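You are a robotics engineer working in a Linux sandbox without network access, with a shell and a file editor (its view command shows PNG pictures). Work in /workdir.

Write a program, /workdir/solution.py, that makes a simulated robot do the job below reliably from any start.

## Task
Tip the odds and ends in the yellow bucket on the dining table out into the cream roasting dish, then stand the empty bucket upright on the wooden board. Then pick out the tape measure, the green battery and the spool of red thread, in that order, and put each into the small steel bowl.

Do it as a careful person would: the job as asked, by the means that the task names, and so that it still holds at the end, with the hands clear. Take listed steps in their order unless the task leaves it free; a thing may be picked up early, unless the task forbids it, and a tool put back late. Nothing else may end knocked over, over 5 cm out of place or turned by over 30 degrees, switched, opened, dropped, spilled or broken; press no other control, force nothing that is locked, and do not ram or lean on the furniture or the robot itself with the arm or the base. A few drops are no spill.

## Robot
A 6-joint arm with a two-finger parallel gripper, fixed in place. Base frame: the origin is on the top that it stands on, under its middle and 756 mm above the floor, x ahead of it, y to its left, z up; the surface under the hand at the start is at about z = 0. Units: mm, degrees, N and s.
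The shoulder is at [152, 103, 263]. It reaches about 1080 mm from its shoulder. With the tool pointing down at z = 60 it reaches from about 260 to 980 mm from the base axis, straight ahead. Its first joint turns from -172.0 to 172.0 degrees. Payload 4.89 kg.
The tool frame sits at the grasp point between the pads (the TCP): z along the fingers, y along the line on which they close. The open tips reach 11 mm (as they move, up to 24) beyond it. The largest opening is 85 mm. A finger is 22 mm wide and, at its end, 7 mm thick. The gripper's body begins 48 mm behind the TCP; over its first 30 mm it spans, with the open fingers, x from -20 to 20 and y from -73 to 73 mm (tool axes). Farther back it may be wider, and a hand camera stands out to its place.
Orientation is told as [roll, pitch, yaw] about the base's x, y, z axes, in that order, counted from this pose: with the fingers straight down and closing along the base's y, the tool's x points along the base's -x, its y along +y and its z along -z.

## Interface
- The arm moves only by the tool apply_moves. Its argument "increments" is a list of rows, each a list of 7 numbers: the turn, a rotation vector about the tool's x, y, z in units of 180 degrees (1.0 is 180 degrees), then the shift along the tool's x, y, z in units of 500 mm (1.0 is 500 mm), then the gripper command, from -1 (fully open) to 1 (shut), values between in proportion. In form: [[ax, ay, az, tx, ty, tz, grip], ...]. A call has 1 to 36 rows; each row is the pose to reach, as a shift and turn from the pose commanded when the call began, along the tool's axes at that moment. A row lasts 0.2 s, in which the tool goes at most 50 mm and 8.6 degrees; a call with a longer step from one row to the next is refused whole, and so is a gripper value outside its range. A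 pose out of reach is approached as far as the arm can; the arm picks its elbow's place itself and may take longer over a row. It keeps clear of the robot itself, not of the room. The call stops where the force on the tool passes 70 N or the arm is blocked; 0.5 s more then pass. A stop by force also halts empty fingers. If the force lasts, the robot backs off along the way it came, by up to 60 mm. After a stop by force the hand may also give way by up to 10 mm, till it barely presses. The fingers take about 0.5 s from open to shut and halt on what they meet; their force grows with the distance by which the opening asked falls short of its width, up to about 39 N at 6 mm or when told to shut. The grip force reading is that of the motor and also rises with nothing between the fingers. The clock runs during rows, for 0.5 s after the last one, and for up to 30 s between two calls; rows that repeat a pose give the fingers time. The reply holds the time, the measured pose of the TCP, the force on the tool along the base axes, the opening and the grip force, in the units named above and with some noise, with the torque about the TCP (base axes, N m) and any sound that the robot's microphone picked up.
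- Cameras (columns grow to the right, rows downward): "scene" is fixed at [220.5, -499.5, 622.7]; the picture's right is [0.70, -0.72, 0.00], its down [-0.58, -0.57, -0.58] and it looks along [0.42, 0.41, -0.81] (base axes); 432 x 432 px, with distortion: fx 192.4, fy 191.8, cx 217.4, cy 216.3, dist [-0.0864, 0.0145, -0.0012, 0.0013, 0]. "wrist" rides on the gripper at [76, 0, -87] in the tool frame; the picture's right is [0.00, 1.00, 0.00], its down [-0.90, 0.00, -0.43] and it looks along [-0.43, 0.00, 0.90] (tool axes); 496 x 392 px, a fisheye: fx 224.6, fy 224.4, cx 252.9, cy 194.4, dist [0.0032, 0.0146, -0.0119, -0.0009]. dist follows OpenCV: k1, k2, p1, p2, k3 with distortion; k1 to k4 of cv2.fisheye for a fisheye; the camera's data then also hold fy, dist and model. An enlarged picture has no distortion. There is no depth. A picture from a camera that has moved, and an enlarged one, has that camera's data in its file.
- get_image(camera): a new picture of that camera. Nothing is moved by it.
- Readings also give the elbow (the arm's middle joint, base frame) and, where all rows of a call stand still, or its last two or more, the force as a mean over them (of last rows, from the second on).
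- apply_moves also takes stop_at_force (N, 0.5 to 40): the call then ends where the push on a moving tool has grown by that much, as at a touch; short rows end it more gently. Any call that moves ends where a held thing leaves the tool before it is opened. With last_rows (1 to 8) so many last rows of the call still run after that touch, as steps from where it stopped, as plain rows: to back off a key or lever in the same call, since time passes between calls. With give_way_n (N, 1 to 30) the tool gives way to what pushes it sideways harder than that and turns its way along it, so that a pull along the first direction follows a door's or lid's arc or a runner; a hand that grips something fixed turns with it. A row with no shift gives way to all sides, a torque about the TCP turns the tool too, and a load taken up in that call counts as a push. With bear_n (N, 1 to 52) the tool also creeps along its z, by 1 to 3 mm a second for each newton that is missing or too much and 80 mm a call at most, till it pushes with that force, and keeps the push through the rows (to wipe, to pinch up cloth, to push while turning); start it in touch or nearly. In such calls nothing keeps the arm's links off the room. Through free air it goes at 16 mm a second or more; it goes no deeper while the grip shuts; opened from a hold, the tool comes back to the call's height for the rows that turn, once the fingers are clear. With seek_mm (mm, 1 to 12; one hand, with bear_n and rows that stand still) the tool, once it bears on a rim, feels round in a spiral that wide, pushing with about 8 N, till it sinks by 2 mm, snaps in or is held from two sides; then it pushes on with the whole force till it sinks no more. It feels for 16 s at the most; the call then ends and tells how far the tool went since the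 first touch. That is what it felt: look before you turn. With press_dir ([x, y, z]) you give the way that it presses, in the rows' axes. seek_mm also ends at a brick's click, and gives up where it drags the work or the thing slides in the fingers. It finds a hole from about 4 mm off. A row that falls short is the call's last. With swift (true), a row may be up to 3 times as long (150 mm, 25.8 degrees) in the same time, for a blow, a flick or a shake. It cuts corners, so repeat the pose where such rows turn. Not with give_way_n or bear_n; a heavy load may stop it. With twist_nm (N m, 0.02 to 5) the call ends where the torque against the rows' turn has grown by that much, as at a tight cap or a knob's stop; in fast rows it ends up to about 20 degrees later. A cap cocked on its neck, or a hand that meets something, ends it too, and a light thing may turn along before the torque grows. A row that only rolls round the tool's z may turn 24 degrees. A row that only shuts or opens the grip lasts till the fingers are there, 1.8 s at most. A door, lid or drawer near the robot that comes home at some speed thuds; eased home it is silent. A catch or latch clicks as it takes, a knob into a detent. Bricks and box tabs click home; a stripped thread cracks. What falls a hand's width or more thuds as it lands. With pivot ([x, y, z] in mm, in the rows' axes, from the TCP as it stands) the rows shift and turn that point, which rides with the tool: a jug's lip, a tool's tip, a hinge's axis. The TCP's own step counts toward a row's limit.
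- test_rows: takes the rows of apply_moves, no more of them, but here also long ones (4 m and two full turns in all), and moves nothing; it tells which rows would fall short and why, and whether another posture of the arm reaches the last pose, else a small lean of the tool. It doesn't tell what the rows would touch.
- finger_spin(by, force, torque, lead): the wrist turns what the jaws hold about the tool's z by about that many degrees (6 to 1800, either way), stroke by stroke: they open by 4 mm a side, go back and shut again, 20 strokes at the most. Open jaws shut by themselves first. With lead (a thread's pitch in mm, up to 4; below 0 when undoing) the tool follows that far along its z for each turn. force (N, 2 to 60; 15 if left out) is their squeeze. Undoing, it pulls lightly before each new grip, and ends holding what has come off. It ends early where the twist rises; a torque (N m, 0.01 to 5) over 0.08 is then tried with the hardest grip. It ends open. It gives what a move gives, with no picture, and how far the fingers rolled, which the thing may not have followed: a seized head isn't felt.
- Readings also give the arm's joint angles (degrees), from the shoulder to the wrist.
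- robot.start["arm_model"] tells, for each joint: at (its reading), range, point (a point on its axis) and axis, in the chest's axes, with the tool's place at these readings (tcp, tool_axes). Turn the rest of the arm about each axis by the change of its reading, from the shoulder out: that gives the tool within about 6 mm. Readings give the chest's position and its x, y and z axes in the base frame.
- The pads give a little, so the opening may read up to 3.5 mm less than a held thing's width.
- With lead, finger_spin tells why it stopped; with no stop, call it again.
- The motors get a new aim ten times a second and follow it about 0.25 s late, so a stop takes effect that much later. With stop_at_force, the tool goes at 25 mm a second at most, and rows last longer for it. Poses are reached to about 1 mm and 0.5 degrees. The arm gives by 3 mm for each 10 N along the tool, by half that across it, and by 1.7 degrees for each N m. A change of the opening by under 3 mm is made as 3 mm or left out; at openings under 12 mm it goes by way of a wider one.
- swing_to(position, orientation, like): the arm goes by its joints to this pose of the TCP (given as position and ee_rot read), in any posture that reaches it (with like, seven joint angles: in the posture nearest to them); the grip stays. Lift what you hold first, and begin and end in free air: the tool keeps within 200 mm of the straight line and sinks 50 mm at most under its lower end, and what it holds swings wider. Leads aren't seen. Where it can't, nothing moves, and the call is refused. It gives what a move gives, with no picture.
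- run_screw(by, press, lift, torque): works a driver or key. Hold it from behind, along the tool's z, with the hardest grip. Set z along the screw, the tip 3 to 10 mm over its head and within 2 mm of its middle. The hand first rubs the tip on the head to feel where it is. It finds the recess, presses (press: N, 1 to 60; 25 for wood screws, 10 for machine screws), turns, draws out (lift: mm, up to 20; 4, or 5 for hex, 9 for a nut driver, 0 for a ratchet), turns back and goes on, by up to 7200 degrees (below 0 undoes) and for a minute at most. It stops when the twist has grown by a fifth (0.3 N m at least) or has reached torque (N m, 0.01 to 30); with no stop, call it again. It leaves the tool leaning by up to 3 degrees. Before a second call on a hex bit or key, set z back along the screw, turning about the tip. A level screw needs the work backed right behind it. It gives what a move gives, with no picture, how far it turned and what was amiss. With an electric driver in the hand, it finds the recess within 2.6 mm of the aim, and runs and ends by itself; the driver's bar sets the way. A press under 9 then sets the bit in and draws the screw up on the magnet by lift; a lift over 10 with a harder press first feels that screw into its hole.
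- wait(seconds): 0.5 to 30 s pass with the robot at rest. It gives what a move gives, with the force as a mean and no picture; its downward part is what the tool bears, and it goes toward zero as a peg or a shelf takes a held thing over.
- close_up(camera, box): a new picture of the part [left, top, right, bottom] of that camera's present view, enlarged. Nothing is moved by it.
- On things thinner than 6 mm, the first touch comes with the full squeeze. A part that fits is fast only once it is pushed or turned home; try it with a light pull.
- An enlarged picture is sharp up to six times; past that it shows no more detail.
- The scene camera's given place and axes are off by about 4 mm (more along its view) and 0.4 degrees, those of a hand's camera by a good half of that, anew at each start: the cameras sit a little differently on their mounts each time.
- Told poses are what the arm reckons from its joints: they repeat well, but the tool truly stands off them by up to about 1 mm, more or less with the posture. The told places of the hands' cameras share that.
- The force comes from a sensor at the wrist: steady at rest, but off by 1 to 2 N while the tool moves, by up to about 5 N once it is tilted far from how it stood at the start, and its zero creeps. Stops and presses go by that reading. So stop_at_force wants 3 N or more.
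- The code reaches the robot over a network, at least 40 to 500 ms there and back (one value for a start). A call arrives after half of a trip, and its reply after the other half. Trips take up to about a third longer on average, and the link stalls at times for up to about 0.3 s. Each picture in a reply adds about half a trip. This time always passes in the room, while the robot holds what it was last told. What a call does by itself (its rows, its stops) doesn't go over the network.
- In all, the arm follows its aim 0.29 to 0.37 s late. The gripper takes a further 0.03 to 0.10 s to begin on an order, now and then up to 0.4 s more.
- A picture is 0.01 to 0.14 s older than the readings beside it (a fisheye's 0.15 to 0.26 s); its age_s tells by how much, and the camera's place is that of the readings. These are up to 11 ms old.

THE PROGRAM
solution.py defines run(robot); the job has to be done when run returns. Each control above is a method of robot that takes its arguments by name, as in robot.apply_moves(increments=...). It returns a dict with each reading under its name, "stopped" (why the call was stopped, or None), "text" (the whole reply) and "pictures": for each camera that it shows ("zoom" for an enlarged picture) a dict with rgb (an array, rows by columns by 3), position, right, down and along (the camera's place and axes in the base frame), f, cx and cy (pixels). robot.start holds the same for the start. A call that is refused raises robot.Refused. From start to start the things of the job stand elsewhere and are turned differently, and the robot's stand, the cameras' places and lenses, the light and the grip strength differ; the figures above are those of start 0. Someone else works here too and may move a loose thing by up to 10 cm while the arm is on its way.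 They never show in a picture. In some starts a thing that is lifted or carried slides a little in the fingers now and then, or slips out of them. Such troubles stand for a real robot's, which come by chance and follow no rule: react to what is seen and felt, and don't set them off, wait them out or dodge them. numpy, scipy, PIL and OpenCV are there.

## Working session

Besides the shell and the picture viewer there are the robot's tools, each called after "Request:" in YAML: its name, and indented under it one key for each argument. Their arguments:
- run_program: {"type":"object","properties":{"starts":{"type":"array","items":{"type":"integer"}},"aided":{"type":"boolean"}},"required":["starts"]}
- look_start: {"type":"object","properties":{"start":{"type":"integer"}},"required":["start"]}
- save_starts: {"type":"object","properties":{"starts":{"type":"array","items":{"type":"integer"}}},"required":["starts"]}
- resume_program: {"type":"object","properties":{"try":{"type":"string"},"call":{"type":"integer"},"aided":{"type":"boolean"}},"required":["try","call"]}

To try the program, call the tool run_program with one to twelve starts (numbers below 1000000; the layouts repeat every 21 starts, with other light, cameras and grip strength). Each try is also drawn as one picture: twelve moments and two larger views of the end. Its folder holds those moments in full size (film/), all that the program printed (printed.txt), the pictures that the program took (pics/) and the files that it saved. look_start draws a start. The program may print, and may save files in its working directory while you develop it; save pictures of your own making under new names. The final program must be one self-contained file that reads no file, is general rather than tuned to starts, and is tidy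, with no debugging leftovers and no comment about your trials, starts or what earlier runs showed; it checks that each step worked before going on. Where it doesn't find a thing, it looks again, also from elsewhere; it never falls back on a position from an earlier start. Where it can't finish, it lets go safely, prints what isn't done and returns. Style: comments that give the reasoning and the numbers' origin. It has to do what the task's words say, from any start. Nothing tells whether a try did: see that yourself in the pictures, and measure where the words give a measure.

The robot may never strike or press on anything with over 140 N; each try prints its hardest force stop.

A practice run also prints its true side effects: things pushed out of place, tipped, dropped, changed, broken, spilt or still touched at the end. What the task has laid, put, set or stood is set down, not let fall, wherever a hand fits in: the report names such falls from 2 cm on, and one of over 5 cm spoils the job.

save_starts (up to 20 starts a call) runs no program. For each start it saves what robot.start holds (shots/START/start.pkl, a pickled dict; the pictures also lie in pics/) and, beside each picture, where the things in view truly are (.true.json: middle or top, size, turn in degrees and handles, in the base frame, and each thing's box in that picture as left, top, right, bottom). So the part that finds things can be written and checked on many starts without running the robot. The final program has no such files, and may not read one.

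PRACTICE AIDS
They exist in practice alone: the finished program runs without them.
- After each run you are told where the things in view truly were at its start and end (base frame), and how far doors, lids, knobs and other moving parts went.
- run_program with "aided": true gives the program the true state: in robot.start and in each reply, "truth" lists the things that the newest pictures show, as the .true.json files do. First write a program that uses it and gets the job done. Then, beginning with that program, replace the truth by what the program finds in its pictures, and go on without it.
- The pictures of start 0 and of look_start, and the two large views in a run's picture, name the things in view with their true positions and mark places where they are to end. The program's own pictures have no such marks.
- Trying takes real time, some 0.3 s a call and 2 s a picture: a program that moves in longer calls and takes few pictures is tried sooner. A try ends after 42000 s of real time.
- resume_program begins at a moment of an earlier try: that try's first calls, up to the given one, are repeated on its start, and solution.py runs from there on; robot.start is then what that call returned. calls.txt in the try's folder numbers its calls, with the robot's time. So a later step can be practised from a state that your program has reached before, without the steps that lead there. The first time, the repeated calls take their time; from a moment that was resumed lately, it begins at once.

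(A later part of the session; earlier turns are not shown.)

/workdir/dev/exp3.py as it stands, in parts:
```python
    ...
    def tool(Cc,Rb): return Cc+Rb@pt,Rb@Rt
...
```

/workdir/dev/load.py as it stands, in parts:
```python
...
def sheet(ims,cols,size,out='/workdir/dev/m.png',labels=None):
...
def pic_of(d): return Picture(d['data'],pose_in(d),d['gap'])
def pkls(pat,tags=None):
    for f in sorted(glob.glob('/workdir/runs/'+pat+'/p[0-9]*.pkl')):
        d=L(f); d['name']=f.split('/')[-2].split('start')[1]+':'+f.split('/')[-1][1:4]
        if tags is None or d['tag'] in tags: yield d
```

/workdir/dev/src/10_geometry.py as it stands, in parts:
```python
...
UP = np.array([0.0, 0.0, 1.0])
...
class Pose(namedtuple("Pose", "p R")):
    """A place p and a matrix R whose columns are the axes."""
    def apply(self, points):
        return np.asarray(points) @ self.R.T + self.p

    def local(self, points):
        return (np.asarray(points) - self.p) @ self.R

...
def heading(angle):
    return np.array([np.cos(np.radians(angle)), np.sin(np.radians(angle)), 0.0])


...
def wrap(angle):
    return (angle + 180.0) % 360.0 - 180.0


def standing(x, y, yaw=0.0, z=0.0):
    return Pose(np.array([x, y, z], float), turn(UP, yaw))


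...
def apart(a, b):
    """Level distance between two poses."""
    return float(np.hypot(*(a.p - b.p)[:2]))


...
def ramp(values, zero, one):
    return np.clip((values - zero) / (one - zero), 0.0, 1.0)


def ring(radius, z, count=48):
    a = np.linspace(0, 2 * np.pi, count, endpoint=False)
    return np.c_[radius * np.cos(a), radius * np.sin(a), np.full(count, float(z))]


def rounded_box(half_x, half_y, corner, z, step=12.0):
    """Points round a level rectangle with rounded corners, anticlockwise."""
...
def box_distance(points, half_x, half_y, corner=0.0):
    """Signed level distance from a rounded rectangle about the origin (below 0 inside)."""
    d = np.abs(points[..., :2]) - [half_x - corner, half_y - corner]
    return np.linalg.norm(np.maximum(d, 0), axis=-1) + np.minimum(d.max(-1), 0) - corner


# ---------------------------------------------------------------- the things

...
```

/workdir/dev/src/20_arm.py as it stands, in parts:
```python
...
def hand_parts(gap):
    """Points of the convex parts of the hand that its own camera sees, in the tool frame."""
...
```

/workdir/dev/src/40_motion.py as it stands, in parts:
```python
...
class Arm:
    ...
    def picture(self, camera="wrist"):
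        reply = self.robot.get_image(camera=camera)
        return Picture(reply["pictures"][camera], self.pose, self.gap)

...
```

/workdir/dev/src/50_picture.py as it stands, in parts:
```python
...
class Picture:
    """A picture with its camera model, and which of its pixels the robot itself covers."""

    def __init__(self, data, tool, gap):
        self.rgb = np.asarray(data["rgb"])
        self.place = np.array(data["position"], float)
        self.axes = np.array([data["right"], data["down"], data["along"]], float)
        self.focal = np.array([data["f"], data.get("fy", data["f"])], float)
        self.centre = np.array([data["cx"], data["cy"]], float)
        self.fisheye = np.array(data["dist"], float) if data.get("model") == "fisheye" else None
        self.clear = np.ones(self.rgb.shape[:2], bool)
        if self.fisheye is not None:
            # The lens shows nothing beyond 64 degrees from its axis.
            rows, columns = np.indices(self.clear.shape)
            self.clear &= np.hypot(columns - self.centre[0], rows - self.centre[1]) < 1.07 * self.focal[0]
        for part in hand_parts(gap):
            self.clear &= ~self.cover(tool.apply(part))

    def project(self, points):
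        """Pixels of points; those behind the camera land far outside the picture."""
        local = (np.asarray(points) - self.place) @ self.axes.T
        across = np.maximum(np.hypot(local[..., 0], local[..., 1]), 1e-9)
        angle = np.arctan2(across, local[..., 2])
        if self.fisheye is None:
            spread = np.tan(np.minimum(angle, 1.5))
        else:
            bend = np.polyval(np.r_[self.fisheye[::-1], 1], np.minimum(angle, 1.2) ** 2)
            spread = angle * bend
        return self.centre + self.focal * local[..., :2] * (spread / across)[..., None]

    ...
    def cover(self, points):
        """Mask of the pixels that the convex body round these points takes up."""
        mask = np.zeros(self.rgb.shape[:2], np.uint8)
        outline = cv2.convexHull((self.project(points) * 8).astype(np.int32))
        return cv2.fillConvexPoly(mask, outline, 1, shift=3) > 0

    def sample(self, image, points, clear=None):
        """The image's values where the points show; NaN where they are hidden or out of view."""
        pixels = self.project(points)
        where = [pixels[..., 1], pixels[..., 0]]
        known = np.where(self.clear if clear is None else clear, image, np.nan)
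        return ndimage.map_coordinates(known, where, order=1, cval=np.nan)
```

View /workdir/dev/m.png

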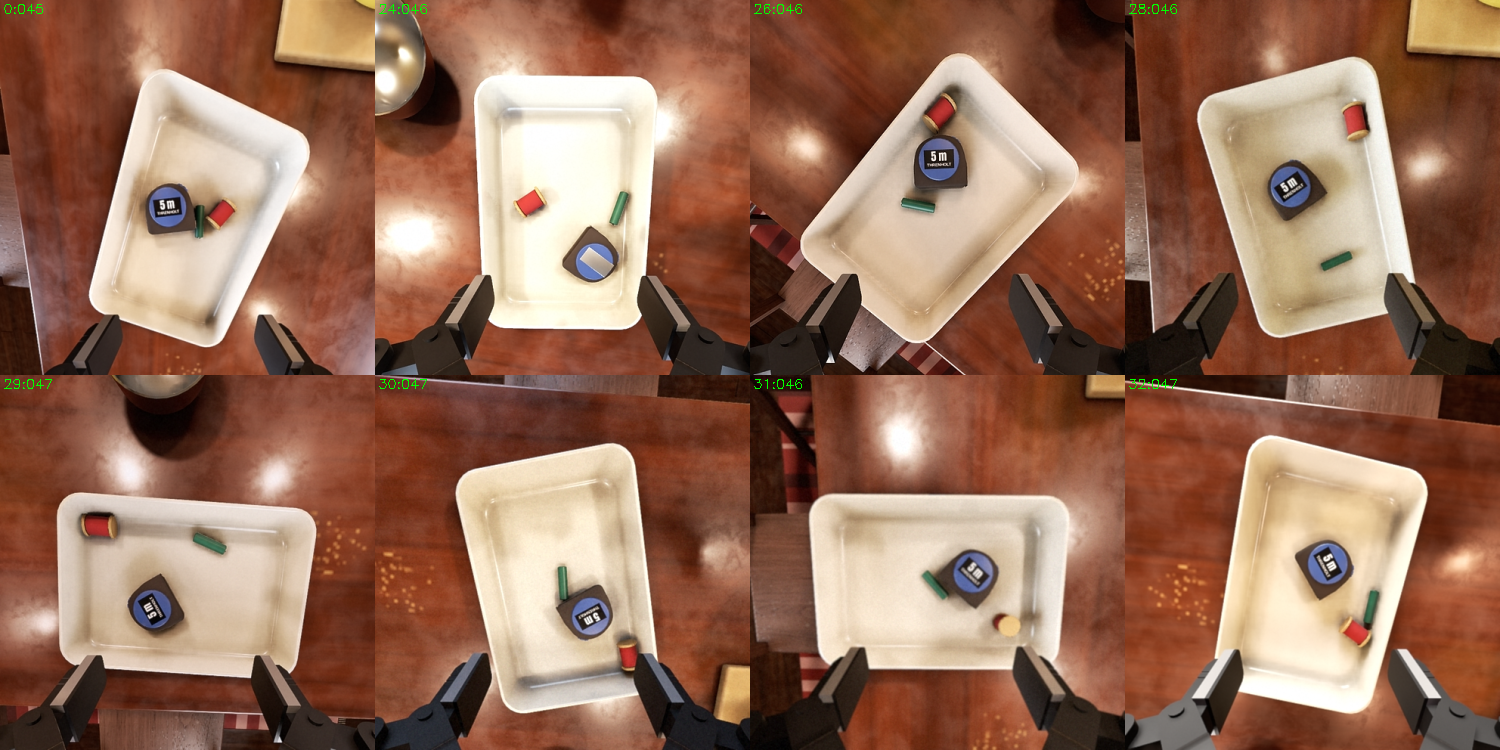

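```bash
cd /workdir && cat > dev/t2.py <<'E'
exec(open('/workdir/dev/load.py').read())
ims=[];lab=[]
def rect(d,name,z,half,px=5):
    P=pic_of(d); t=d['truth'][name]; F=standing(*t['centre'][:2],t['yaw'])
    g=np.arange(-half,half,1/px); X,Y=np.meshgrid(g,-g); uv=P.project(F.apply(np.dstack([X,Y,X*0+z]))).astype(np.float32)
    im=cv2.remap(P.rgb,uv[...,0],uv[...,1],cv2.INTER_LINEAR)
    for k in range(-half,half+1,10):
        i=min((k+half)*px,len(im)-1); im[i,::3]=(0,255,255) if k else (255,0,255); im[::3,i]=(0,255,255) if k else (255,0,255)
    ims.append(im); lab.append(d['name']+' cam '+str(F.local(P.place).round()))
D=[d for d in pkls('009_*',('zoom tape measure',))]+[d for d in pkls('010_start24',('zoom tape measure',))][:1]
for d in D: rect(d,'tape measure',34,50)
D=list(pkls('010_start24',('zoom spool of thread','zoom battery')))
rect(D[0],'battery',12,30,8); rect(D[1],'spool of thread',20,30,8);rect(D[3],'spool of thread',20,30,8)
sheet(ims,3,480,labels=lab)
E
python3 dev/t2.py
```

```text
(no output)
```

View /workdir/dev/m.png

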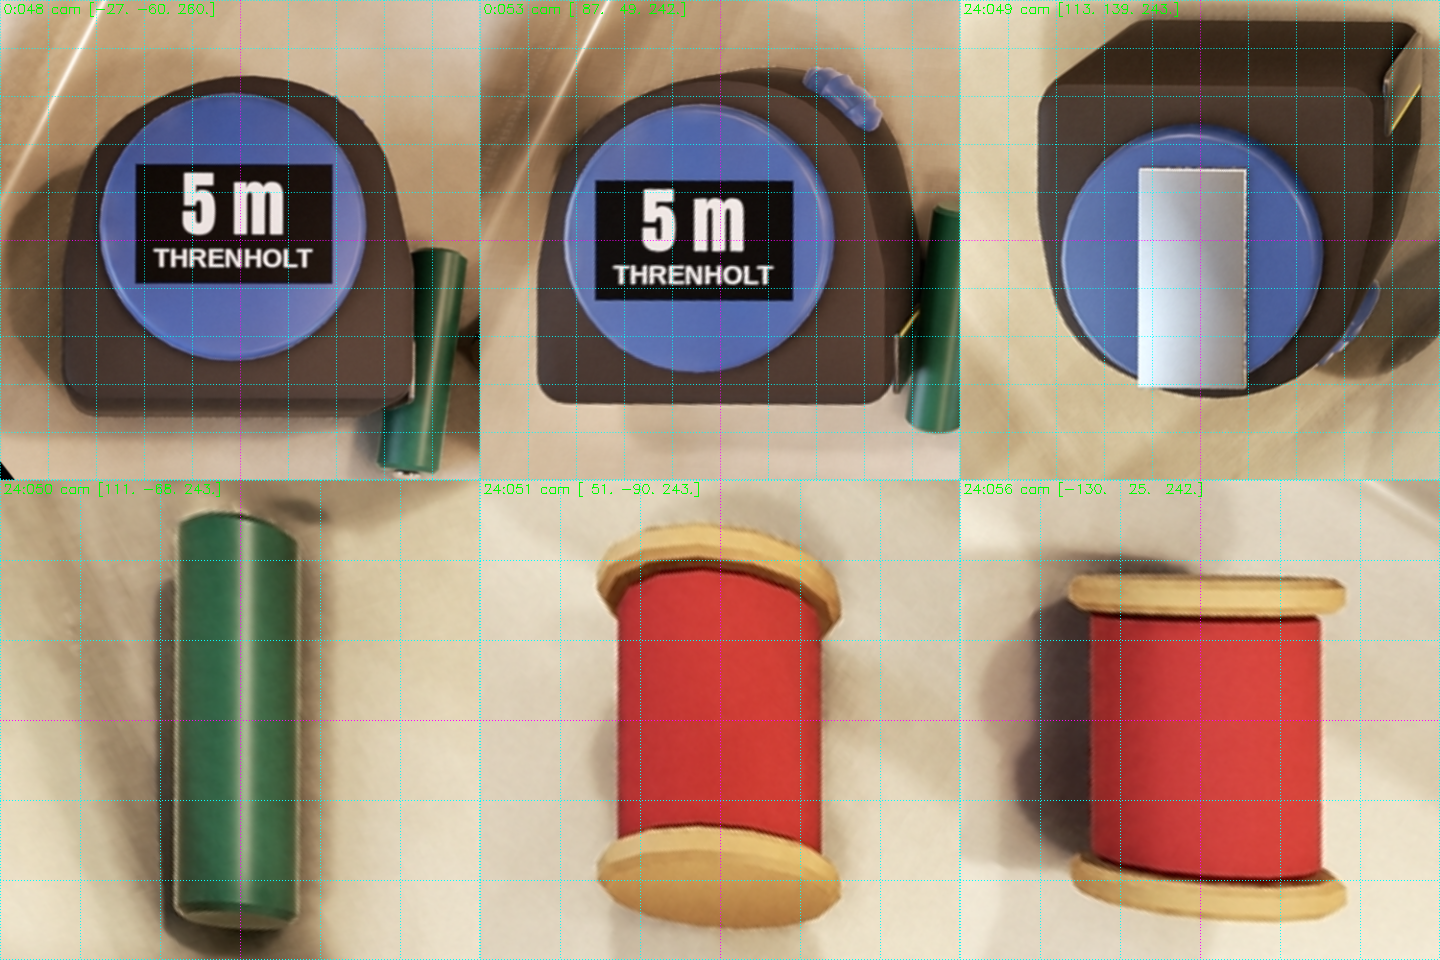

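```bash
cd /workdir
cat > dev/t2.py <<'E'
exec(open('/workdir/dev/load.py').read())
for d in list(pkls('0[01][90]_*',('bucket',)))[:5]:
    P=pic_of(d); t=d['truth']['bucket']; F=standing(*t['centre'][:2],t['yaw']+90)
    r,g,b=(P.rgb.astype(float)+8).transpose(2,0,1); y=ramp(g/r,.45,.62)*ramp(b/g,.8,.35)
    A=np.arange(-180,180,10); R=np.arange(120,160,0.25)
    pts=np.array([[heading(a)*x+UP*265 for x in R] for a in A]); v=P.sample(y,F.apply(pts))
    k=np.argmin(np.nan_to_num(ndimage.gaussian_filter1d(v,4,axis=1,order=1)),1); rad=R[k]
    m=np.abs(A)>45; c=np.linalg.lstsq(np.c_[np.ones(m.sum()),np.cos(np.radians(A[m])),np.sin(np.radians(A[m]))],rad[m],rcond=None)[0]
    print(d['name'],c.round(1),(rad-c[1]*np.cos(np.radians(A))-c[2]*np.sin(np.radians(A)))[12:25].round())
E
python3 dev/t2.py
```

```text
0:011 [140.3   0.6   1.3] [137. 142. 142. 142. 138. 142. 138. 135. 132. 139. 141. 141. 141.]
22:011 [138.3   0.7   2.3] [138. 139. 132. 139. 136. 139. 143. 140. 136. 135. 139. 139. 138.]
23:011 [138.7  -0.9  -0.3] [139. 133. 138. 138. 138. 143. 135. 132. 129. 129. 137. 138. 138.]
24:011 [135.3  -1.8  -2. ] [138. 137. 138. 139. 136. 141. 128. 141. 137. 141. 140. 135. 135.]
25:011 [139.2   2.7  -3. ] [134. 139. 123. 134. 136. 141. 144. 141. 136. 140. 140. 140. 140.]
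```

```bash
cd /workdir && cat > dev/t2.py <<'E'
exec(open('/workdir/dev/load.py').read())
ims=[];lab=[]
for d in [list(pkls('0[01][90]_*',('bucket',)))[k] for k in (0,2,3)]:
    P=pic_of(d); t=d['truth']['bucket']; F=standing(*t['centre'][:2],t['yaw']+90)
    g=np.arange(-165,165,0.5); X,Y=np.meshgrid(g,-g); uv=P.project(F.apply(np.dstack([X,Y,X*0+265]))).astype(np.float32)
    im=cv2.remap(P.rgb,uv[...,0],uv[...,1],cv2.INTER_LINEAR); cv2.circle(im,(330,330),272,(0,0,255),1); ims.append(im); lab.append(d['name']+str(F.local(P.place).round()))
sheet(ims,3,500,labels=lab)
E
python3 dev/t2.py
```

```text
(no output)
```

View /workdir/dev/m.png

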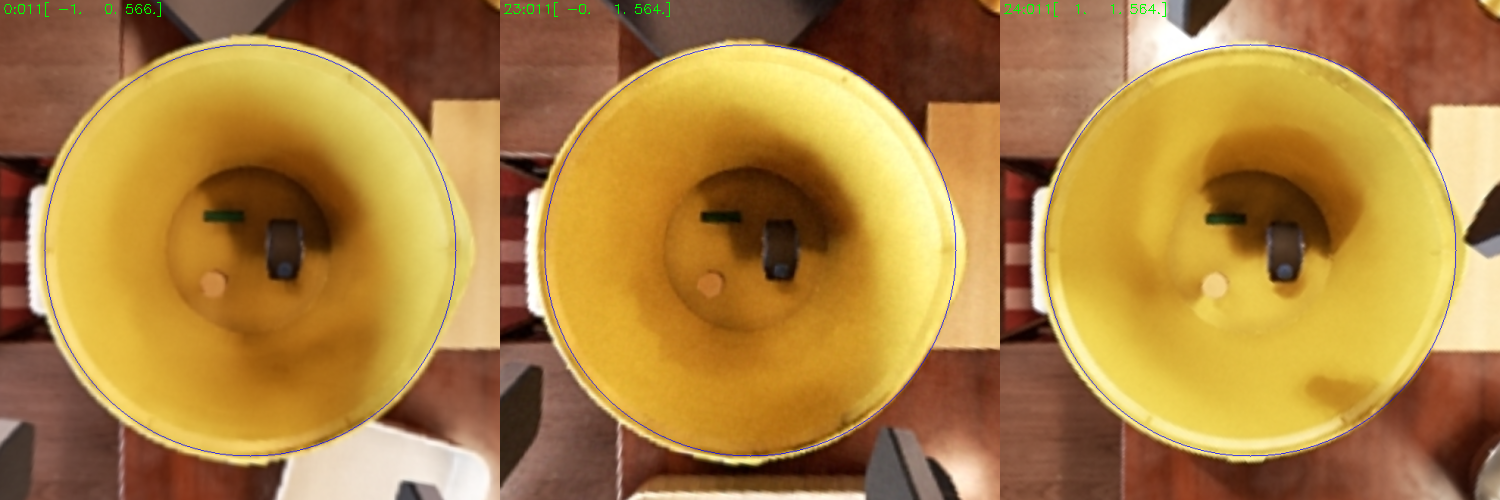

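```bash
cd /workdir && python3 - <<'E'
p='/workdir/dev/src/10_geometry.py'; s=open(p).read()
a=s.index('# ---------------------------------------------------------------- the things')
s=s[:a]+'''class Shape:
    """A convex body, given by points in its own frame."""

    def __init__(self, *points):
        hull = spatial.ConvexHull(np.vstack(points))
        self.corners = hull.points[hull.vertices]
        self.planes = np.unique(hull.equations.round(5), axis=0)
        # Each edge once, with the planes of its two faces.
        face, slot = np.nonzero(hull.neighbors > np.arange(len(hull.neighbors))[:, None])
        self.sides = hull.equations[np.c_[face, hull.neighbors[face, slot]]]
        self.edges = hull.points[hull.simplices[face[:, None], (slot[:, None] + [1, 2]) % 3]]
        self.radius = np.linalg.norm(self.corners, axis=1).max()

    def distance(self, points):
        """Distance from the body (below 0 inside); somewhat short of it off the edges."""
        return (points @ self.planes[:, :3].T + self.planes[:, 3]).max(-1)

    def outline(self, eye, count=72):
        """Points spread over the outline that is seen from `eye`, and the outward normals."""
        front = self.sides @ np.r_[eye, 1] > 0
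        a, b = self.edges[front[:, 0] != front[:, 1]].transpose(1, 0, 2)
        normals = np.cross(a - eye, b - eye)
        seen = np.linalg.norm(normals, axis=1)
        normals *= (np.sign(normals @ (eye - self.corners.mean(0))) / seen)[:, None]
        ends = np.cumsum(seen)
        places = (np.arange(count) + 0.5) * ends[-1] / count
        k = np.searchsorted(ends, places)
        return b[k] + (a - b)[k] * ((ends[k] - places) / seen[k])[:, None], normals[k]


# ---------------------------------------------------------------- the things

# Bucket: origin under its middle, +x towards the spout, the handle folded down at -x.
BUCKET_HEIGHT, BUCKET_RIM, BUCKET_FOOT = 265.0, 138.0, 102.0
HANDLE_GRIP = np.array([-146.0, 0.0, 238.0])    # a white bar, 90 long and 20 thick
BUCKET_SKIN = np.vstack([ring(BUCKET_FOOT, 0, 24), ring(111, 80, 24), ring(120, 160, 24),
                         ring(134, 235, 24), ring(BUCKET_RIM, BUCKET_HEIGHT, 24),
                         [[145, 0, BUCKET_HEIGHT], [0, 0, 0]],
                         HANDLE_GRIP + [[-10, -45, 0], [-10, 45, 0]]])
# Dish and board: origin under the middle, the long side along y.
DISH_HALF, DISH_CORNER, DISH_HEIGHT, DISH_FLOOR = (110.0, 160.0), 30.0, 60.0, 5.0
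BOARD_HALF, BOARD_HEIGHT = (120.0, 150.0), 16.0
BOWL_RIM, BOWL_HEIGHT = 70.0, 61.0

# What is looked for: its name, its colour map, its shape, and the half sizes, corner radius
# and height of its top.
Large = namedtuple("Large", "name colour shape half corner top")
BUCKET = Large("bucket", "yellow",
               Shape(ring(BUCKET_FOOT, 0), ring(BUCKET_RIM, 258), ring(BUCKET_RIM - 1, 264)),
               (BUCKET_RIM, BUCKET_RIM), BUCKET_RIM, BUCKET_HEIGHT)
DISH = Large("dish", "cream", Shape(rounded_box(*DISH_HALF, DISH_CORNER, DISH_HEIGHT - 1),
                                    rounded_box(102, 152, 24, 2)),
             DISH_HALF, DISH_CORNER, DISH_HEIGHT)
BOARD = Large("board", "wood", Shape(rounded_box(*BOARD_HALF, 3, BOARD_HEIGHT - 1),
                                     rounded_box(*BOARD_HALF, 3, 2)),
              BOARD_HALF, 3.0, BOARD_HEIGHT)
BOWL = Large("bowl", "steel", Shape(ring(BOWL_RIM, BOWL_HEIGHT - 1), ring(60, 58)),
             (BOWL_RIM, BOWL_RIM), BOWL_RIM, BOWL_HEIGHT)

# The small things, with the origin in the middle. The tape's z stands on its faces and its
# flat side is at -y; the battery's and the spool's z is their axis. `mark` is the colour that
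# gives each away, `outline` the shape as the pictures show it (the spool's is waisted).
Small = namedtuple("Small", "name mark colour shape outline")


def cylinder(radius, length):
    return Shape(ring(radius, -length / 2, 24), ring(radius, length / 2, 24))


def tape_shape():
    square = [[side * x, y, 0] for side in (1, -1)
              for x, y in ((35, -8), (35, -28), (33.5, -31.5), (30, -33))]
    case = np.vstack([ring(31.5, 0, 32) + [0, 2, 0], square])
    return Shape(case + 13.5 * UP, case - 13.5 * UP, ring(27, 16, 8) + [0, 2, 0],
                 ring(27, -16, 8) + [0, 2, 0])


TAPE = Small("tape measure", "blue", "case", tape_shape(), tape_shape())
BATTERY = Small("battery", "green", "green", cylinder(7, 49), cylinder(7, 48))
SPOOL = Small("spool", "red", "reel", cylinder(15, 40), cylinder(13.7, 40))
SMALL_THINGS = (TAPE, BATTERY, SPOOL)           # in the order that the task gives


'''
open(p,'w').write(s)

p='/workdir/dev/src/50_picture.py'; s=open(p).read()
a=s.index('    def sample(')
s=s[:a]+'''    def sample(self, colour, points):
        """The colour map's values where the points show; NaN where that can't be told."""
        pixels = self.project(points)
        return ndimage.map_coordinates(self.maps[colour], [pixels[..., 1], pixels[..., 0]],
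                                       order=1, cval=np.nan)

    def hide(self, mask, colours):
        for colour in colours:
            self.maps[colour][mask] = np.nan


def colour_maps(rgb):
    """For each colour, how much each pixel has of it, from 0 to 1.

    Channel ratios don't change with the brightness. The ramps run from the ratios of the
    red-brown table or the cream dish to those of the thing, and are wide so that an edge
    still shows as a step under a colour cast.
    """
    r, g, b = (cv2.GaussianBlur(rgb.astype(np.float32), (0, 0), 0.7) + 6).transpose(2, 0, 1)
    maps = {"yellow": ramp(g / r, 0.45, 0.62) * ramp(b / g, 0.75, 0.4),
            "cream": ramp(b / r, 0.4, 0.7) * ramp(g, 90, 180),
            "wood": ramp(g / r, 0.55, 0.75) * ramp(b / g, 0.92, 0.75) * ramp(g, 60, 120),
            "steel": ramp(g / r, 0.6, 0.85) * ramp(b / g, 0.55, 0.7),
            "blue": ramp(b / r, 1.25, 1.6) * ramp(b / g, 1.15, 1.35),
            "green": ramp(g / r, 1.05, 1.5) * ramp(g / b, 1.0, 1.2),
            "red": ramp(g / r, 0.48, 0.36) * ramp(b / g, 0.75, 0.9) * ramp(r, 60, 100),
            "reel": ramp(b / r, 0.72, 0.45)}
    maps["case"] = np.maximum(ramp(r, 150, 70), maps["blue"])
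    return maps


'''
s=s.replace('''        self.clear = np.ones(self.rgb.shape[:2], bool)
        if self.fisheye is not None:
            # The lens shows nothing beyond 64 degrees from its axis.
            rows, columns = np.indices(self.clear.shape)
            self.clear &= np.hypot(columns - self.centre[0], rows - self.centre[1]) < 1.07 * self.focal[0]
        for part in hand_parts(gap):
            self.clear &= ~self.cover(tool.apply(part))
''','''        self.maps = colour_maps(self.rgb)
        hidden = np.any([self.cover(tool.apply(part)) for part in hand_parts(gap)], axis=0)
        if self.fisheye is not None:            # its picture circle ends 62 degrees off the axis
            rows, columns = np.indices(hidden.shape)
            hidden |= np.hypot(columns - self.centre[0], rows - self.centre[1]) > 1.08 * self.focal[0]
        self.hide(hidden, self.maps)
''')
s=s.replace('"""A picture with its camera model, and which of its pixels the robot itself covers."""','"""A picture from the hand camera, with its lens model and its colour maps."""')
open(p,'w').write(s)
E
cat > dev/src/60_find.py <<'E'
# ---------------------------------------------------------------- finding things

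# `match` is the share of the visible outline that lies on an edge, `seen` the visible share.
Fit = namedtuple("Fit", "pose match seen")
# How freely a fit may turn about (degrees) and shift along (mm) the base's x, y and z.
ON_TABLE = (0, 0, 20, 50, 50, 0)
ROUND_ON_TABLE = (0, 0, 0, 50, 50, 0)
FREELY = (20, 20, 20, 20, 20, 20)


def find_edges(picture, colour, shape, pose, reach):
    """Outline points, their normals, and the distance and height of the colour's best step."""
    points, normals = shape.outline(pose.local(picture.place))
    points, normals = pose.apply(points), normals @ pose.R.T
    pixel = np.linalg.norm(points - picture.place, axis=1) / picture.focal[0]
    step = np.maximum(reach / 10, 0.6 * pixel)[:, None]
    offsets = step * np.arange(-13, 14)
    values = picture.sample(colour, points[:, None] + offsets[..., None] * normals[:, None])
    drop = sum(values[:, k:k + 21] - values[:, 6 - k:27 - k] for k in range(3)) / 3
    visible = ~np.isnan(drop[:, 8:13]).any(1)
    # Of two like steps the nearer one is taken.
    drop = np.nan_to_num(drop) * (1 - 0.003 * np.arange(-10, 11) ** 2)
    best = drop.argmax(1).clip(1, 19)
    before, peak, after = (drop[np.arange(len(best)), best + k] for k in (-1, 0, 1))
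    fine = (after - before) / np.maximum(2 * (2 * peak - before - after), 1e-3)
    distance = (best - 10 + fine.clip(-1, 1)) * step[:, 0]
    return points[visible], normals[visible], distance[visible], peak[visible], pixel[visible]


def fit_outline(pictures, colour, shape, pose, freedom, reaches):
    """Moves the pose till the shape's outline lies on the colour's edges in all the pictures."""
    spread = np.array(freedom, float) * np.repeat([np.pi / 180, 1], 3)
    for reach in reaches:
        found = [find_edges(p, colour, shape, pose, reach) for p in pictures]
        points, normals, distance, height, pixel = (np.concatenate(x) for x in zip(*found))
        slopes = np.c_[np.cross(points - pose.p, normals), normals] * spread
        move = np.zeros(6)
        for _ in range(4):                      # least squares that plays down the stray edges
            misfit = (distance - slopes @ move) / np.maximum(reach / 3, pixel)
            weights = ramp(height, 0.08, 0.4) / (1 + misfit ** 2) ** 2 / reach
            move = np.linalg.solve(slopes.T @ (weights[:, None] * slopes) + np.eye(6),
                                   slopes.T @ (weights * distance))
        rest, move = distance - slopes @ move, move * spread
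        pose = Pose(pose.p + move[3:], Rotation.from_rotvec(move[:3]).as_matrix() @ pose.R)
    # The camera's mount is off by 2 mm or so, which pictures from different sides don't share.
    hits = ramp(height, 0.08, 0.25) * ramp(np.abs(rest) - pixel, 2.5, 0.5)
    return Fit(pose, hits.sum() / max(len(hits), 12), len(hits) / (72 * len(pictures)))


def likely_places(pictures, thing, middle, extent, floor=0.0):
    """Poses at which the thing's top stands out, in the pictures laid over its plane."""
    cell = 6.0
    x, y = np.meshgrid(*[np.arange(-extent, extent, cell) + m for m in middle[:2]])
    plane = np.dstack([x, y, np.full(x.shape, floor + thing.top)])
    values = np.array([p.sample(thing.colour, plane) for p in pictures])
    known = np.sum(~np.isnan(values), axis=0)
    pooled = ((np.nansum(values, axis=0) + 0.03) / (known + 0.1)).astype(np.float32)
    span = np.arange(-36, 37) * cell
    patch = np.dstack(np.meshgrid(span, span) + (np.zeros((73, 73)),))
    yaws = range(0, 180, 10) if thing.half[0] != thing.half[1] else [0]
    scores = []
    for yaw in yaws:
        edge = box_distance(standing(0, 0, yaw).local(patch), *thing.half, thing.corner)
        inside, outside = (edge < 0) * (1 + 2.0 * (edge > -20)), (edge > 3) & (edge < 25)
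        kernel = inside / inside.sum() - outside / outside.sum()
        scores.append(cv2.filter2D(pooled, -1, kernel.astype(np.float32)))
    best, turned = np.max(scores, axis=0), np.argmax(scores, axis=0)
    peaks = np.argwhere((best == ndimage.maximum_filter(best, 11)) & (best > 0.08))
    peaks = sorted(map(tuple, peaks), key=lambda k: -best[k])[:4]
    return [standing(x[k], y[k], yaws[turned[k]], floor) for k in peaks]


def find_large(pictures, thing, middle, extent, floor=0.0):
    """The best fit of a large thing that stands within `extent` of middle, or None."""
    freedom = ON_TABLE if thing.half[0] != thing.half[1] else ROUND_ON_TABLE
    fits = [fit_outline(pictures, thing.colour, thing.shape, pose, freedom, (25, 15, 8, 5))
            for pose in likely_places(pictures, thing, middle, extent + 220, floor)]
    fits = [f for f in fits if f.seen > 0.2]
    return max(fits, key=lambda f: f.match, default=None)


def handle_heading(picture, bucket):
    """The bucket turned so that its handle lies on the white bar, and how clearly that shows."""
    yaws = np.arange(0, 360, 3)
    bar = HANDLE_GRIP + np.array([[-5, y, 2] for y in range(-36, 37, 6)])

    def whiteness(out):
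        points = np.array([standing(*bucket.p[:2], yaw, bucket.p[2]).apply(bar - [out, 0, 0])
                           for yaw in yaws])
        return np.nan_to_num(picture.sample("cream", points)).mean(1)

    score = np.maximum(whiteness(0), whiteness(4)) - whiteness(20)
    return standing(*bucket.p[:2], yaws[score.argmax()], bucket.p[2]), score.max()


E
cat > dev/t2.py <<'E'
exec(open('/workdir/dev/load.py').read())
NM={'bucket':'bucket','dish':'roasting dish','board':'bread board','bowl':'prep bowl'}
for run in sorted(glob.glob('runs/009*')+glob.glob('runs/010*')):
    D=list(pkls(run[5:])); S=[d for d in D if d['tag']=='survey']; P=[pic_of(d) for d in S]; T=S[-1]['truth']; t0=time.time(); o=[]
    for th in (BUCKET,DISH,BOARD,BOWL):
        f=find_large(P,th,np.array([550,-100]),650); t=T[NM[th.name]]
        o.append('%s d%.0f a%.0f m%.2f s%.2f'%(th.name,np.hypot(*(f.pose.p-t['centre'])[:2]),(f.pose.yaw-t['yaw']+90)%180-90 if th in(DISH,BOARD) else 0,f.match,f.seen))
        if th is BUCKET:
            b=f.pose
            for p in P: p.hide(p.cover(b.apply(BUCKET_SKIN)),('cream','wood','steel'))
    d=[d for d in D if d['tag']=='bucket'][0]; p=pic_of(d); f=find_large([p],BUCKET,b.p,120); h,sc=handle_heading(p,f.pose); t=d['truth']['bucket']
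    print(S[0]['name'][:2],*o,'| d%.1f m%.2f yaw %.0f %.2f'%(np.hypot(*(f.pose.p-t['centre'])[:2]),f.match,wrap(h.yaw-t['yaw']-90),sc),'%.1fs'%(time.time()-t0))
E
python3 dev/t2.py
```

```text
0: bucket d2 a0 m0.58 s0.79 dish d7 a0 m0.62 s0.92 board d1 a-0 m0.88 s0.90 bowl d2 a0 m0.79 s1.00 | d2.1 m0.56 yaw -3 1.00 0.5s
22 bucket d3 a0 m0.64 s0.90 dish d5 a0 m0.71 s0.74 board d2 a-0 m0.99 s0.88 bowl d445 a0 m0.33 s0.65 | d2.3 m0.56 yaw -3 0.86 0.5s
23 bucket d2 a0 m0.65 s0.85 dish d9 a0 m0.69 s0.90 board d7 a-0 m0.97 s0.90 bowl d4 a0 m0.91 s0.91 | d3.4 m0.60 yaw 3 0.97 0.5s
24 bucket d9 a0 m0.76 s0.61 dish d2 a-0 m0.70 s0.98 board d6 a-1 m0.75 s0.98 bowl d4 a0 m0.81 s1.00 | d4.3 m0.88 yaw -3 0.95 0.4s
25 bucket d6 a0 m0.63 s0.89 dish d5 a-1 m0.82 s0.76 board d4 a-0 m0.96 s0.88 bowl d4 a0 m0.99 s0.61 | d2.3 m0.50 yaw -3 0.81 0.4s
26 bucket d3 a0 m0.55 s0.89 dish d7 a-0 m0.55 s0.76 board d4 a-0 m0.93 s0.90 bowl d1 a0 m0.89 s0.72 | d3.2 m0.48 yaw -3 0.91 0.5s
27 bucket d4 a0 m0.59 s0.89 dish d5 a-0 m0.72 s0.81 board d4 a-0 m0.93 s0.88 bowl d8 a0 m0.91 s0.70 | d7.4 m0.66 yaw 0 1.00 0.4s
28 bucket d3 a0 m0.52 s0.89 dish d5 a-1 m0.64 s0.75 board d7 a-0 m0.86 s0.90 bowl d9 a0 m0.77 s0.67 | d5.7 m0.69 yaw 0 0.99 0.5s
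29 bucket d2 a0 m0.55 s0.89 dish d9 a1 m0.72 s0.73 board d4 a-0 m0.98 s0.88 bowl d5 a0 m0.96 s0.74 | d5.5 m0.45 yaw 0 0.93 0.4s
30 bucket d9 a0 m0.55 s0.89 dish d4 a-1 m0.67 s0.71 board d4 a-0 m0.97 s0.90 bowl d1 a0 m0.90 s0.68 | d1.5 m0.45 yaw -3 0.89 0.4s
31 bucket d8 a0 m0.56 s0.89 dish d4 a1 m0.72 s0.86 board d2 a1 m0.80 s0.87 bowl d7 a0 m0.73 s0.48 | d1.1 m0.44 yaw 0 0.99 0.4s
32 bucket d5 a0 m0.56 s0.88 dish d10 a-0 m0.66 s0.71 board d2 a0 m0.98 s0.88 bowl d4 a0 m0.76 s0.49 | d3.0 m0.55 yaw 0 1.00 0.4s
34 bucket d3 a0 m0.61 s0.89 dish d4 a0 m0.76 s0.85 board d3 a0 m0.97 s0.90 bowl d8 a0 m0.98 s0.54 | d2.2 m0.69 yaw -3 0.98 0.4s
```

```bash
cd /workdir && cat >> dev/load.py <<'E'
NM={'bucket':'bucket','dish':'roasting dish','board':'bread board','bowl':'prep bowl','tape measure':'tape measure','battery':'battery','spool':'spool of thread'}
def draw(p,colour,shape,pose,reach=6,usemap=False,size=400,margin=12):
    pts,n,d,h,px=find_edges(p,colour,shape,pose,reach)
    uv=p.project(pose.apply(shape.corners)); lo=np.maximum(uv.min(0)-margin,0).astype(int); hi=np.minimum(uv.max(0)+margin,p.rgb.shape[1::-1]).astype(int)
    im=p.rgb if not usemap else np.dstack([(np.nan_to_num(p.maps[colour],nan=.3)*255).astype(np.uint8)]*3)
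    im=im[lo[1]:hi[1],lo[0]:hi[0]]
    if im.size==0: return np.zeros((9,9,3),np.uint8)
    s=size/max(im.shape[:2]); im=cv2.resize(im,None,fx=s,fy=s,interpolation=cv2.INTER_CUBIC)
    f=lambda X: ((p.project(X)-lo+.5)*s-.5).round().astype(int)
    for a,b,hh in zip(f(pts),f(pts+n*d[:,None]),h):
        cv2.circle(im,tuple(a),1,(0,0,255),-1)
        if hh>.1: cv2.circle(im,tuple(b),2,(0,255,0),1)
    return im
E
cat > dev/t2.py <<'E'
exec(open('/workdir/dev/load.py').read())
ims=[]
S=list(pkls('010_start29',('survey',))); P=[pic_of(d) for d in S]
for th,ks in ((BUCKET,(1,2)),(DISH,(1,2))):
    f=find_large(P,th,np.array([550,-100]),650)
    for k in ks:
        for m in (0,1): ims.append(draw(P[k],th.colour,th.shape,f.pose,usemap=m))
sheet(ims,4,370)
E
python3 dev/t2.py
```

```text
(no output)
```

View /workdir/dev/m.png

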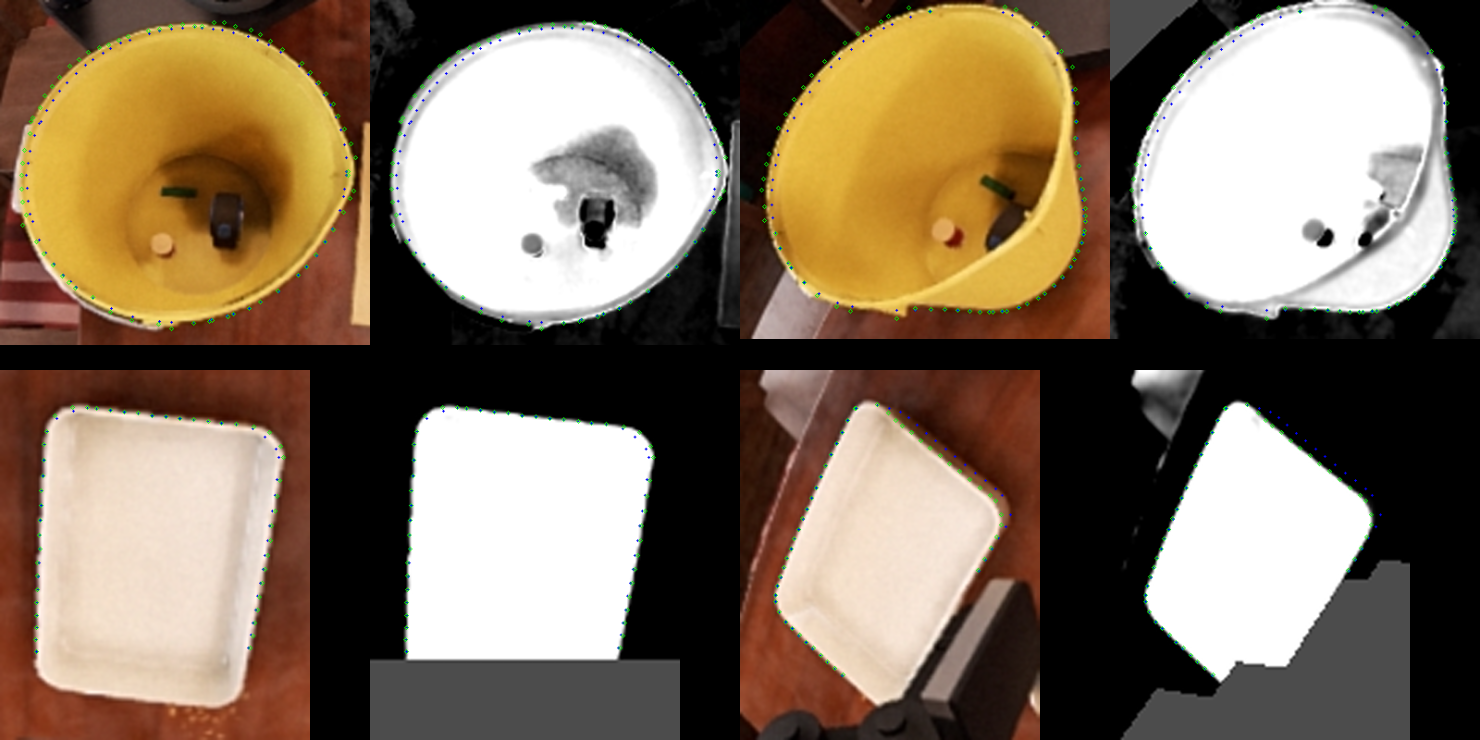

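```bash
cd /workdir && python3 - <<'E'
p='/workdir/dev/src/60_find.py'; s=open(p).read()
a=s.index('    values = picture.sample(colour, points[:, None]'); b=s.index('def fit_outline(')
s=s[:a]+'''    across = points[:, None] + offsets[..., None] * normals[:, None]
    values, shade = picture.sample(colour, across), picture.sample("shade", across)
    drop = sum(values[:, k:k + 21] - values[:, 6 - k:27 - k] for k in range(3)) / 3
    visible = ~np.isnan(drop[:, 8:13]).any(1)
    # Of two like steps the nearer one is taken.
    drop = np.nan_to_num(drop) * (1 - 0.003 * np.arange(-10, 11) ** 2)
    distance = offsets[np.arange(len(drop)), drop.argmax(1) + 3]
    # The colour tells which edge it is; the plain shade, which doesn't saturate, just where.
    between = (offsets[:, 1:] + offsets[:, :-1]) / 2
    for _ in range(2):
        near = np.exp(-0.5 * ((between - distance[:, None]) / np.maximum(1.5 * pixel[:, None], step)) ** 2)
        weights = near * (np.nan_to_num(np.diff(shade)) ** 2 + 1)
        distance = (weights * between).sum(1) / weights.sum(1)
    return points[visible], normals[visible], distance[visible], drop.max(1)[visible], pixel[visible]


def robust_solve(slopes, distance, height, scale):
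    """Least squares that plays down weak and stray edges; the unknowns are of the order of 1."""
    unknowns = np.zeros(slopes.shape[1])
    for _ in range(4):
        misfit = (distance - slopes @ unknowns) / scale
        weights = ramp(height, 0.08, 0.4) / (1 + misfit ** 2) ** 2 / (3 * scale)
        unknowns = np.linalg.solve(slopes.T @ (weights[:, None] * slopes) + np.eye(len(unknowns)),
                                   slopes.T @ (weights * distance))
    return unknowns


def nudged(pose, move):
    return Pose(pose.p + move[3:], Rotation.from_rotvec(move[:3]).as_matrix() @ pose.R)


'''+s[b:]
a=s.index('        move = np.zeros(6)\n'); b=s.index('def likely_places(')
s=s[:a]+'''        move = robust_solve(slopes, distance, height, np.maximum(reach / 3, pixel))
        pose = nudged(pose, move * spread)
    hits = ramp(height, 0.08, 0.25) * ramp(np.abs(distance - slopes @ move) - pixel, 2.5, 0.5)
    return Fit(pose, hits.sum() / max(len(hits), 12), len(hits) / (72 * len(pictures)))


def mount_error(pictures, things):
    """How the camera truly sits on the hand: a turn and a shift along its own axes.

    The error turns with the hand while the things stay put, so pictures from different sides
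    tell the two apart. `things` holds pairs of a large thing and its pose.
    """
    mount = np.repeat([np.radians(0.3), 3.0], 3)    # the size of error that the maker states
    slopes, rest = [], []
    for k, (thing, pose) in enumerate(things):
        for picture in pictures:
            points, normals, *edges = find_edges(picture, thing.colour, thing.shape, pose, 10)
            own = np.zeros((len(points), len(things), 4))
            # Each thing may lie a little otherwise, and blur may widen it by a pixel or so.
            own[:, k] = np.c_[np.cross(points - pose.p, normals)[:, 2] * 0.1, normals[:, :2] * 20,
                              edges[2] * 0.5]
            camera = np.c_[np.cross(points - picture.place, normals) @ picture.axes.T,
                           normals @ picture.axes.T]
            slopes.append(np.c_[-camera * mount, own.reshape(len(points), -1)])
            rest.append(np.array(edges))
    distance, height, pixel = np.hstack(rest)
    return robust_solve(np.vstack(slopes), distance, height, np.maximum(pixel, 2))[:6] * mount


'''+s[b:]
open(p,'w').write(s)
p='/workdir/dev/src/50_picture.py'; s=open(p).read()
s=s.replace('''            "reel": ramp(b / r, 0.72, 0.45)}''','''            "reel": ramp(b / r, 0.72, 0.45),
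            "shade": g + b}''')
s=s.replace('''    def project(self''','''    def remount(self, error):
        """Corrects the camera's place and axes by a turn and a shift along its own axes."""
        self.place = self.place + error[3:] @ self.axes
        self.axes = Rotation.from_rotvec(error[:3]).as_matrix().T @ self.axes

    def project(self''')
open(p,'w').write(s)
p='/workdir/dev/src/10_geometry.py'; s=open(p).read()
s=s.replace("rounded_box(102, 152, 24, 2)","rounded_box(104, 154, 24, DISH_HEIGHT - 4)").replace("ring(BUCKET_RIM, 258), ring(BUCKET_RIM - 1, 264)","ring(BUCKET_RIM, 258), ring(BUCKET_RIM - 1, 264)")
open(p,'w').write(s)
E
cat > dev/t2.py <<'E'
exec(open('/workdir/dev/load.py').read())
E=[]
for run in sorted(glob.glob('runs/009*')+glob.glob('runs/010*')):
    D=list(pkls(run[5:])); S=[d for d in D if d['tag']=='survey']; P=[pic_of(d) for d in S]; T=S[-1]['truth']; o=[]
    def err(f,t): return np.hypot(*(f.pose.p-t['centre'])[:2])
    def test(e):
        r=[]
        for tag,th in (('bucket',BUCKET),('dish',DISH),('items',DISH),('bowl',BOWL)):
            ds=[d for d in D if d['tag']==tag and 'model' in d['data']]
            if not ds or (run[-2:] in('22','23') and tag=='bowl'): r.append(np.nan); continue
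            d=ds[0]; p=pic_of(d); p.remount(e); t=d['truth'][NM[th.name]]
            r.append(err(find_large([p],th,np.array(t['centre']),60),t))
        return r
    tot=np.zeros(6)
    for it in range(3):
        F={}
        for th in (BUCKET,DISH,BOARD):
            F[th]=find_large(P,th,np.array([550,-100]),650)
            if th is BUCKET and it==0:
                for p in P: p.hide(p.cover(F[th].pose.apply(BUCKET_SKIN)),('cream','wood','steel'))
        if it!=1: o.append(np.round([err(f,T[NM[th.name]]) for th,f in F.items()]+test(tot),1)); m=[round(float(f.match),2) for f in F.values()]
        if it==2: break
        e=mount_error(P,[(th,f.pose) for th,f in F.items()]); tot+=e
        for p in P: p.remount(e)
    E.append(o); print(run[-2:],*o,m,np.degrees(tot[:3]).round(2),tot[3:].round(1))
print(np.nanmean(E,0).round(1))
E
python3 dev/t2.py
```

```text
t0 [2.7 3.2 2.2 5.4 3.8 5.2 1.5] [1.5 3.1 2.3 1.6 1.5 1.3 2. ] [0.84, 0.95, 1.0] [-0.13 -0.03  0.04] [ 1.  -3.5  5.7]
22 [2.4 4.  2.6 3.4 1.4 1.5 nan] [4.1 6.4 4.7 5.1 4.2 8.9 nan] [0.85, 0.96, 0.96] [-0.09  0.1   0.  ] [-0.  -4.2  2.5]
23 [2.5 7.  5.7 5.5 5.1 4.4 nan] [3.  5.5 4.1 2.9 0.3 0.7 nan] [0.91, 0.98, 0.98] [0.02 0.13 0.2 ] [ 1.5 -4.8  2.1]
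24 [6.6 1.8 6.7 2.5 2.5 0.9 1.9] [2.  1.2 1.8 1.2 0.7 1.1 0.6] [0.95, 0.93, 0.87] [-0.38  0.25 -0.2 ] [-2.8  0.1 -0.5]
25 [2.6 1.9 3.6 3.9 nan nan nan] [1.9 3.6 1.8 1.6 nan nan nan] [0.87, 0.94, 0.96] [ 0.12 -0.07 -0.08] [-0.  -3.8  2.4]
26 [5.5 3.1 4.4 5.6 3.7 3.5 2.1] [1.6 4.4 2.8 2.1 1.6 1.1 0.5] [0.88, 0.94, 0.98] [-0.3  -0.08  0.08] [ 1.7 -2.9  5.6]
27 [3.6 6.1 5.1 4.9 nan nan nan] [3.1 4.3 2.7 3.5 nan nan nan] [0.86, 0.92, 0.95] [-0.2  -0.01  0.09] [ 1.5  0.2 -0.1]
28 [6.2 6.2 7.2 6.2 5.3 7.9 5. ] [2.9 5.7 2.9 3.2 1.6 7.6 2.4] [0.91, 0.89, 0.99] [-0.39 -0.09  0.24] [ 2.5 -1.2  2.3]
29 [5.7 6.6 5.1 6.9 6.1 5.8 4.3] [4.2 8.4 5.1 4.7 3.4 5.4 3.9] [0.84, 0.92, 0.97] [-0.1  -0.1   0.24] [ 2.8 -3.3  2.4]
30 [3.8 0.8 2.9 2.6 2.1 2.7 0.6] [1.2 4.3 1.1 1.3 1.3 1.5 3.3] [0.83, 0.95, 1.0] [-0.02 -0.25  0.05] [ 1.2 -3.8  0.9]
31 [1.3 0.3 1.2 2.5 1.4 1.7 0.6] [4.1 5.9 3.4 3.6 4.5 5.3 3.6] [0.86, 0.96, 0.98] [-0.03  0.08  0.19] [ 2.1 -2.7  2.2]
32 [3.7 5.2 2.9 3.7 2.8 0.5 0.8] [3.2 6.2 2.9 2.8 2.8 0.4 1.2] [0.83, 1.0, 0.98] [-0.03  0.07  0.07] [-0.1 -1.1  2.7]
34 [2.6 4.5 3.8 1.3 nan nan nan] [1.4 3.6 2.3 2.1 nan nan nan] [0.87, 0.99, 0.98] [-0.32  0.12  0.11] [ 0.7 -2.5  0.2]
[[3.8 3.9 4.1 4.2 3.4 3.4 2.1]
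 [2.6 4.8 2.9 2.7 2.2 3.3 2.2]]
```

```bash
cd /workdir && cat > dev/t2.py <<'E'
exec(open('/workdir/dev/load.py').read())
TH=[BUCKET,DISH,BOARD,BOWL]; runs=sorted(glob.glob('runs/009*')+glob.glob('runs/010*')); A=[];Y=[];H=[];PX=[];KIND=[]
N=6*len(runs)+3*4+3
for i,run in enumerate(runs):
    for d in pkls(run[5:],('survey','bucket','above','dish','items','bowl')):
        if run[-2:] in('22','23') and d['tag'] in('dish','items','bowl'): continue
        p=pic_of(d); T=d['truth']
        def tp(th): t=T[NM[th.name]]; return standing(*t['centre'][:2],t['yaw'],t['foot_top_z'][0])
        p.hide(p.cover(tp(BUCKET).apply(BUCKET_SKIN)),('cream','wood','steel'))
        for j,th in enumerate(TH):
            if NM[th.name] not in d['seen'] or (th is BUCKET and d['tag'] in('dish','items','bowl')): continue
            pts,n,dist,h,px=find_edges(p,th.colour,th.shape,tp(th),12)
            S=np.zeros((len(pts),N)); S[:,6*i:6*i+6]=-np.c_[np.cross(pts-p.place,n)@p.axes.T*np.radians(1),n@p.axes.T]
            top=(pts[:,2]>th.top-10)|(th is not BUCKET)
            S[:,6*len(runs)+3*j:6*len(runs)+3*j+3]=np.c_[np.hypot(n[:,0],n[:,1])*top,n[:,2]*top,(px if th is not BUCKET else 1.*~top)]
            v=pts-p.place; r=np.linalg.norm(v,axis=1); u=v/r[:,None]; c=u@p.axes[2]; rad=u*c[:,None]-p.axes[2]; rad/=np.linalg.norm(rad,axis=1)[:,None]+1e-9; th_=np.arccos(c)
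            fish=p.fisheye is not None
            S[:,-3]=np.sum(rad*n,1)*r*th_*0.01*fish; S[:,-2]=n@p.axes[0]*px*fish; S[:,-1]=n@p.axes[1]*px*fish
            A.append(S);Y.append(dist);H.append(h);PX.append(px);KIND+= [(j,d['tag'])]*len(px)
A=np.vstack(A);Y,H,PX=map(np.concatenate,(Y,H,PX)); x=np.zeros(N)
for it in range(10):
    r=(Y-A@x); s=PX*(3 if it<3 else 0.8)+.3; w=ramp(H,.1,.4)/(1+(r/s)**2)**2/s**2; x=np.linalg.solve(A.T@(w[:,None]*A)+.05*np.eye(N),A.T@(w*Y))
np.set_printoptions(suppress=True,precision=2,linewidth=150)
C=x[:6*len(runs)].reshape(-1,6); print(C); print('mean',C.mean(0),'sd',C.std(0)); print(x[6*len(runs):-3].reshape(4,3),x[-3:])
r=Y-A@x
for k in sorted(set(KIND)):
    m=np.array([a==k for a in KIND])&(H>.2)
    if m.sum()>200: print(k,'%.2f %.2f px'%(np.median(r[m]/PX[m]),np.median(np.abs(r[m]/PX[m]))),end='; ')
pickle.dump({run[-2:]:np.r_[np.radians(c[:3]),c[3:]] for run,c in zip(runs,C)},open('dev/cal.pkl','wb'))
E
python3 dev/t2.py
```

```text
[[nan nan nan nan nan nan]
 [nan nan nan nan nan nan]
 [nan nan nan nan nan nan]
 [nan nan nan nan nan nan]
 [nan nan nan nan nan nan]
 [nan nan nan nan nan nan]
 [nan nan nan nan nan nan]
 [nan nan nan nan nan nan]
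 [nan nan nan nan nan nan]
 [nan nan nan nan nan nan]
 [nan nan nan nan nan nan]
 [nan nan nan nan nan nan]
 [nan nan nan nan nan nan]]
mean [nan nan nan nan nan nan] sd [nan nan nan nan nan nan]
[[nan nan nan]
 [nan nan nan]
 [nan nan nan]
 [nan nan nan]] [nan nan nan]
(0, 'above') nan nan px; (0, 'bucket') nan nan px; (0, 'survey') nan nan px; (1, 'bucket') nan nan px; (1, 'dish') nan nan px; (1, 'items') nan nan px; (1, 'survey') nan nan px; (2, 'bucket') nan nan px; (2, 'survey') nan nan px; (3, 'bowl') nan nan px; (3, 'bucket') nan nan px; (3, 'dish') nan nan px; (3, 'items') nan nan px; (3, 'survey') nan nan px; /workdir/dev/t2.py:16: RuntimeWarning: invalid value encountered in arccos
  v=pts-p.place; r=np.linalg.norm(v,axis=1); u=v/r[:,None]; c=u@p.axes[2]; rad=u*c[:,None]-p.axes[2]; rad/=np.linalg.norm(rad,axis=1)[:,None]+1e-9; th_=np.arccos(c)
```

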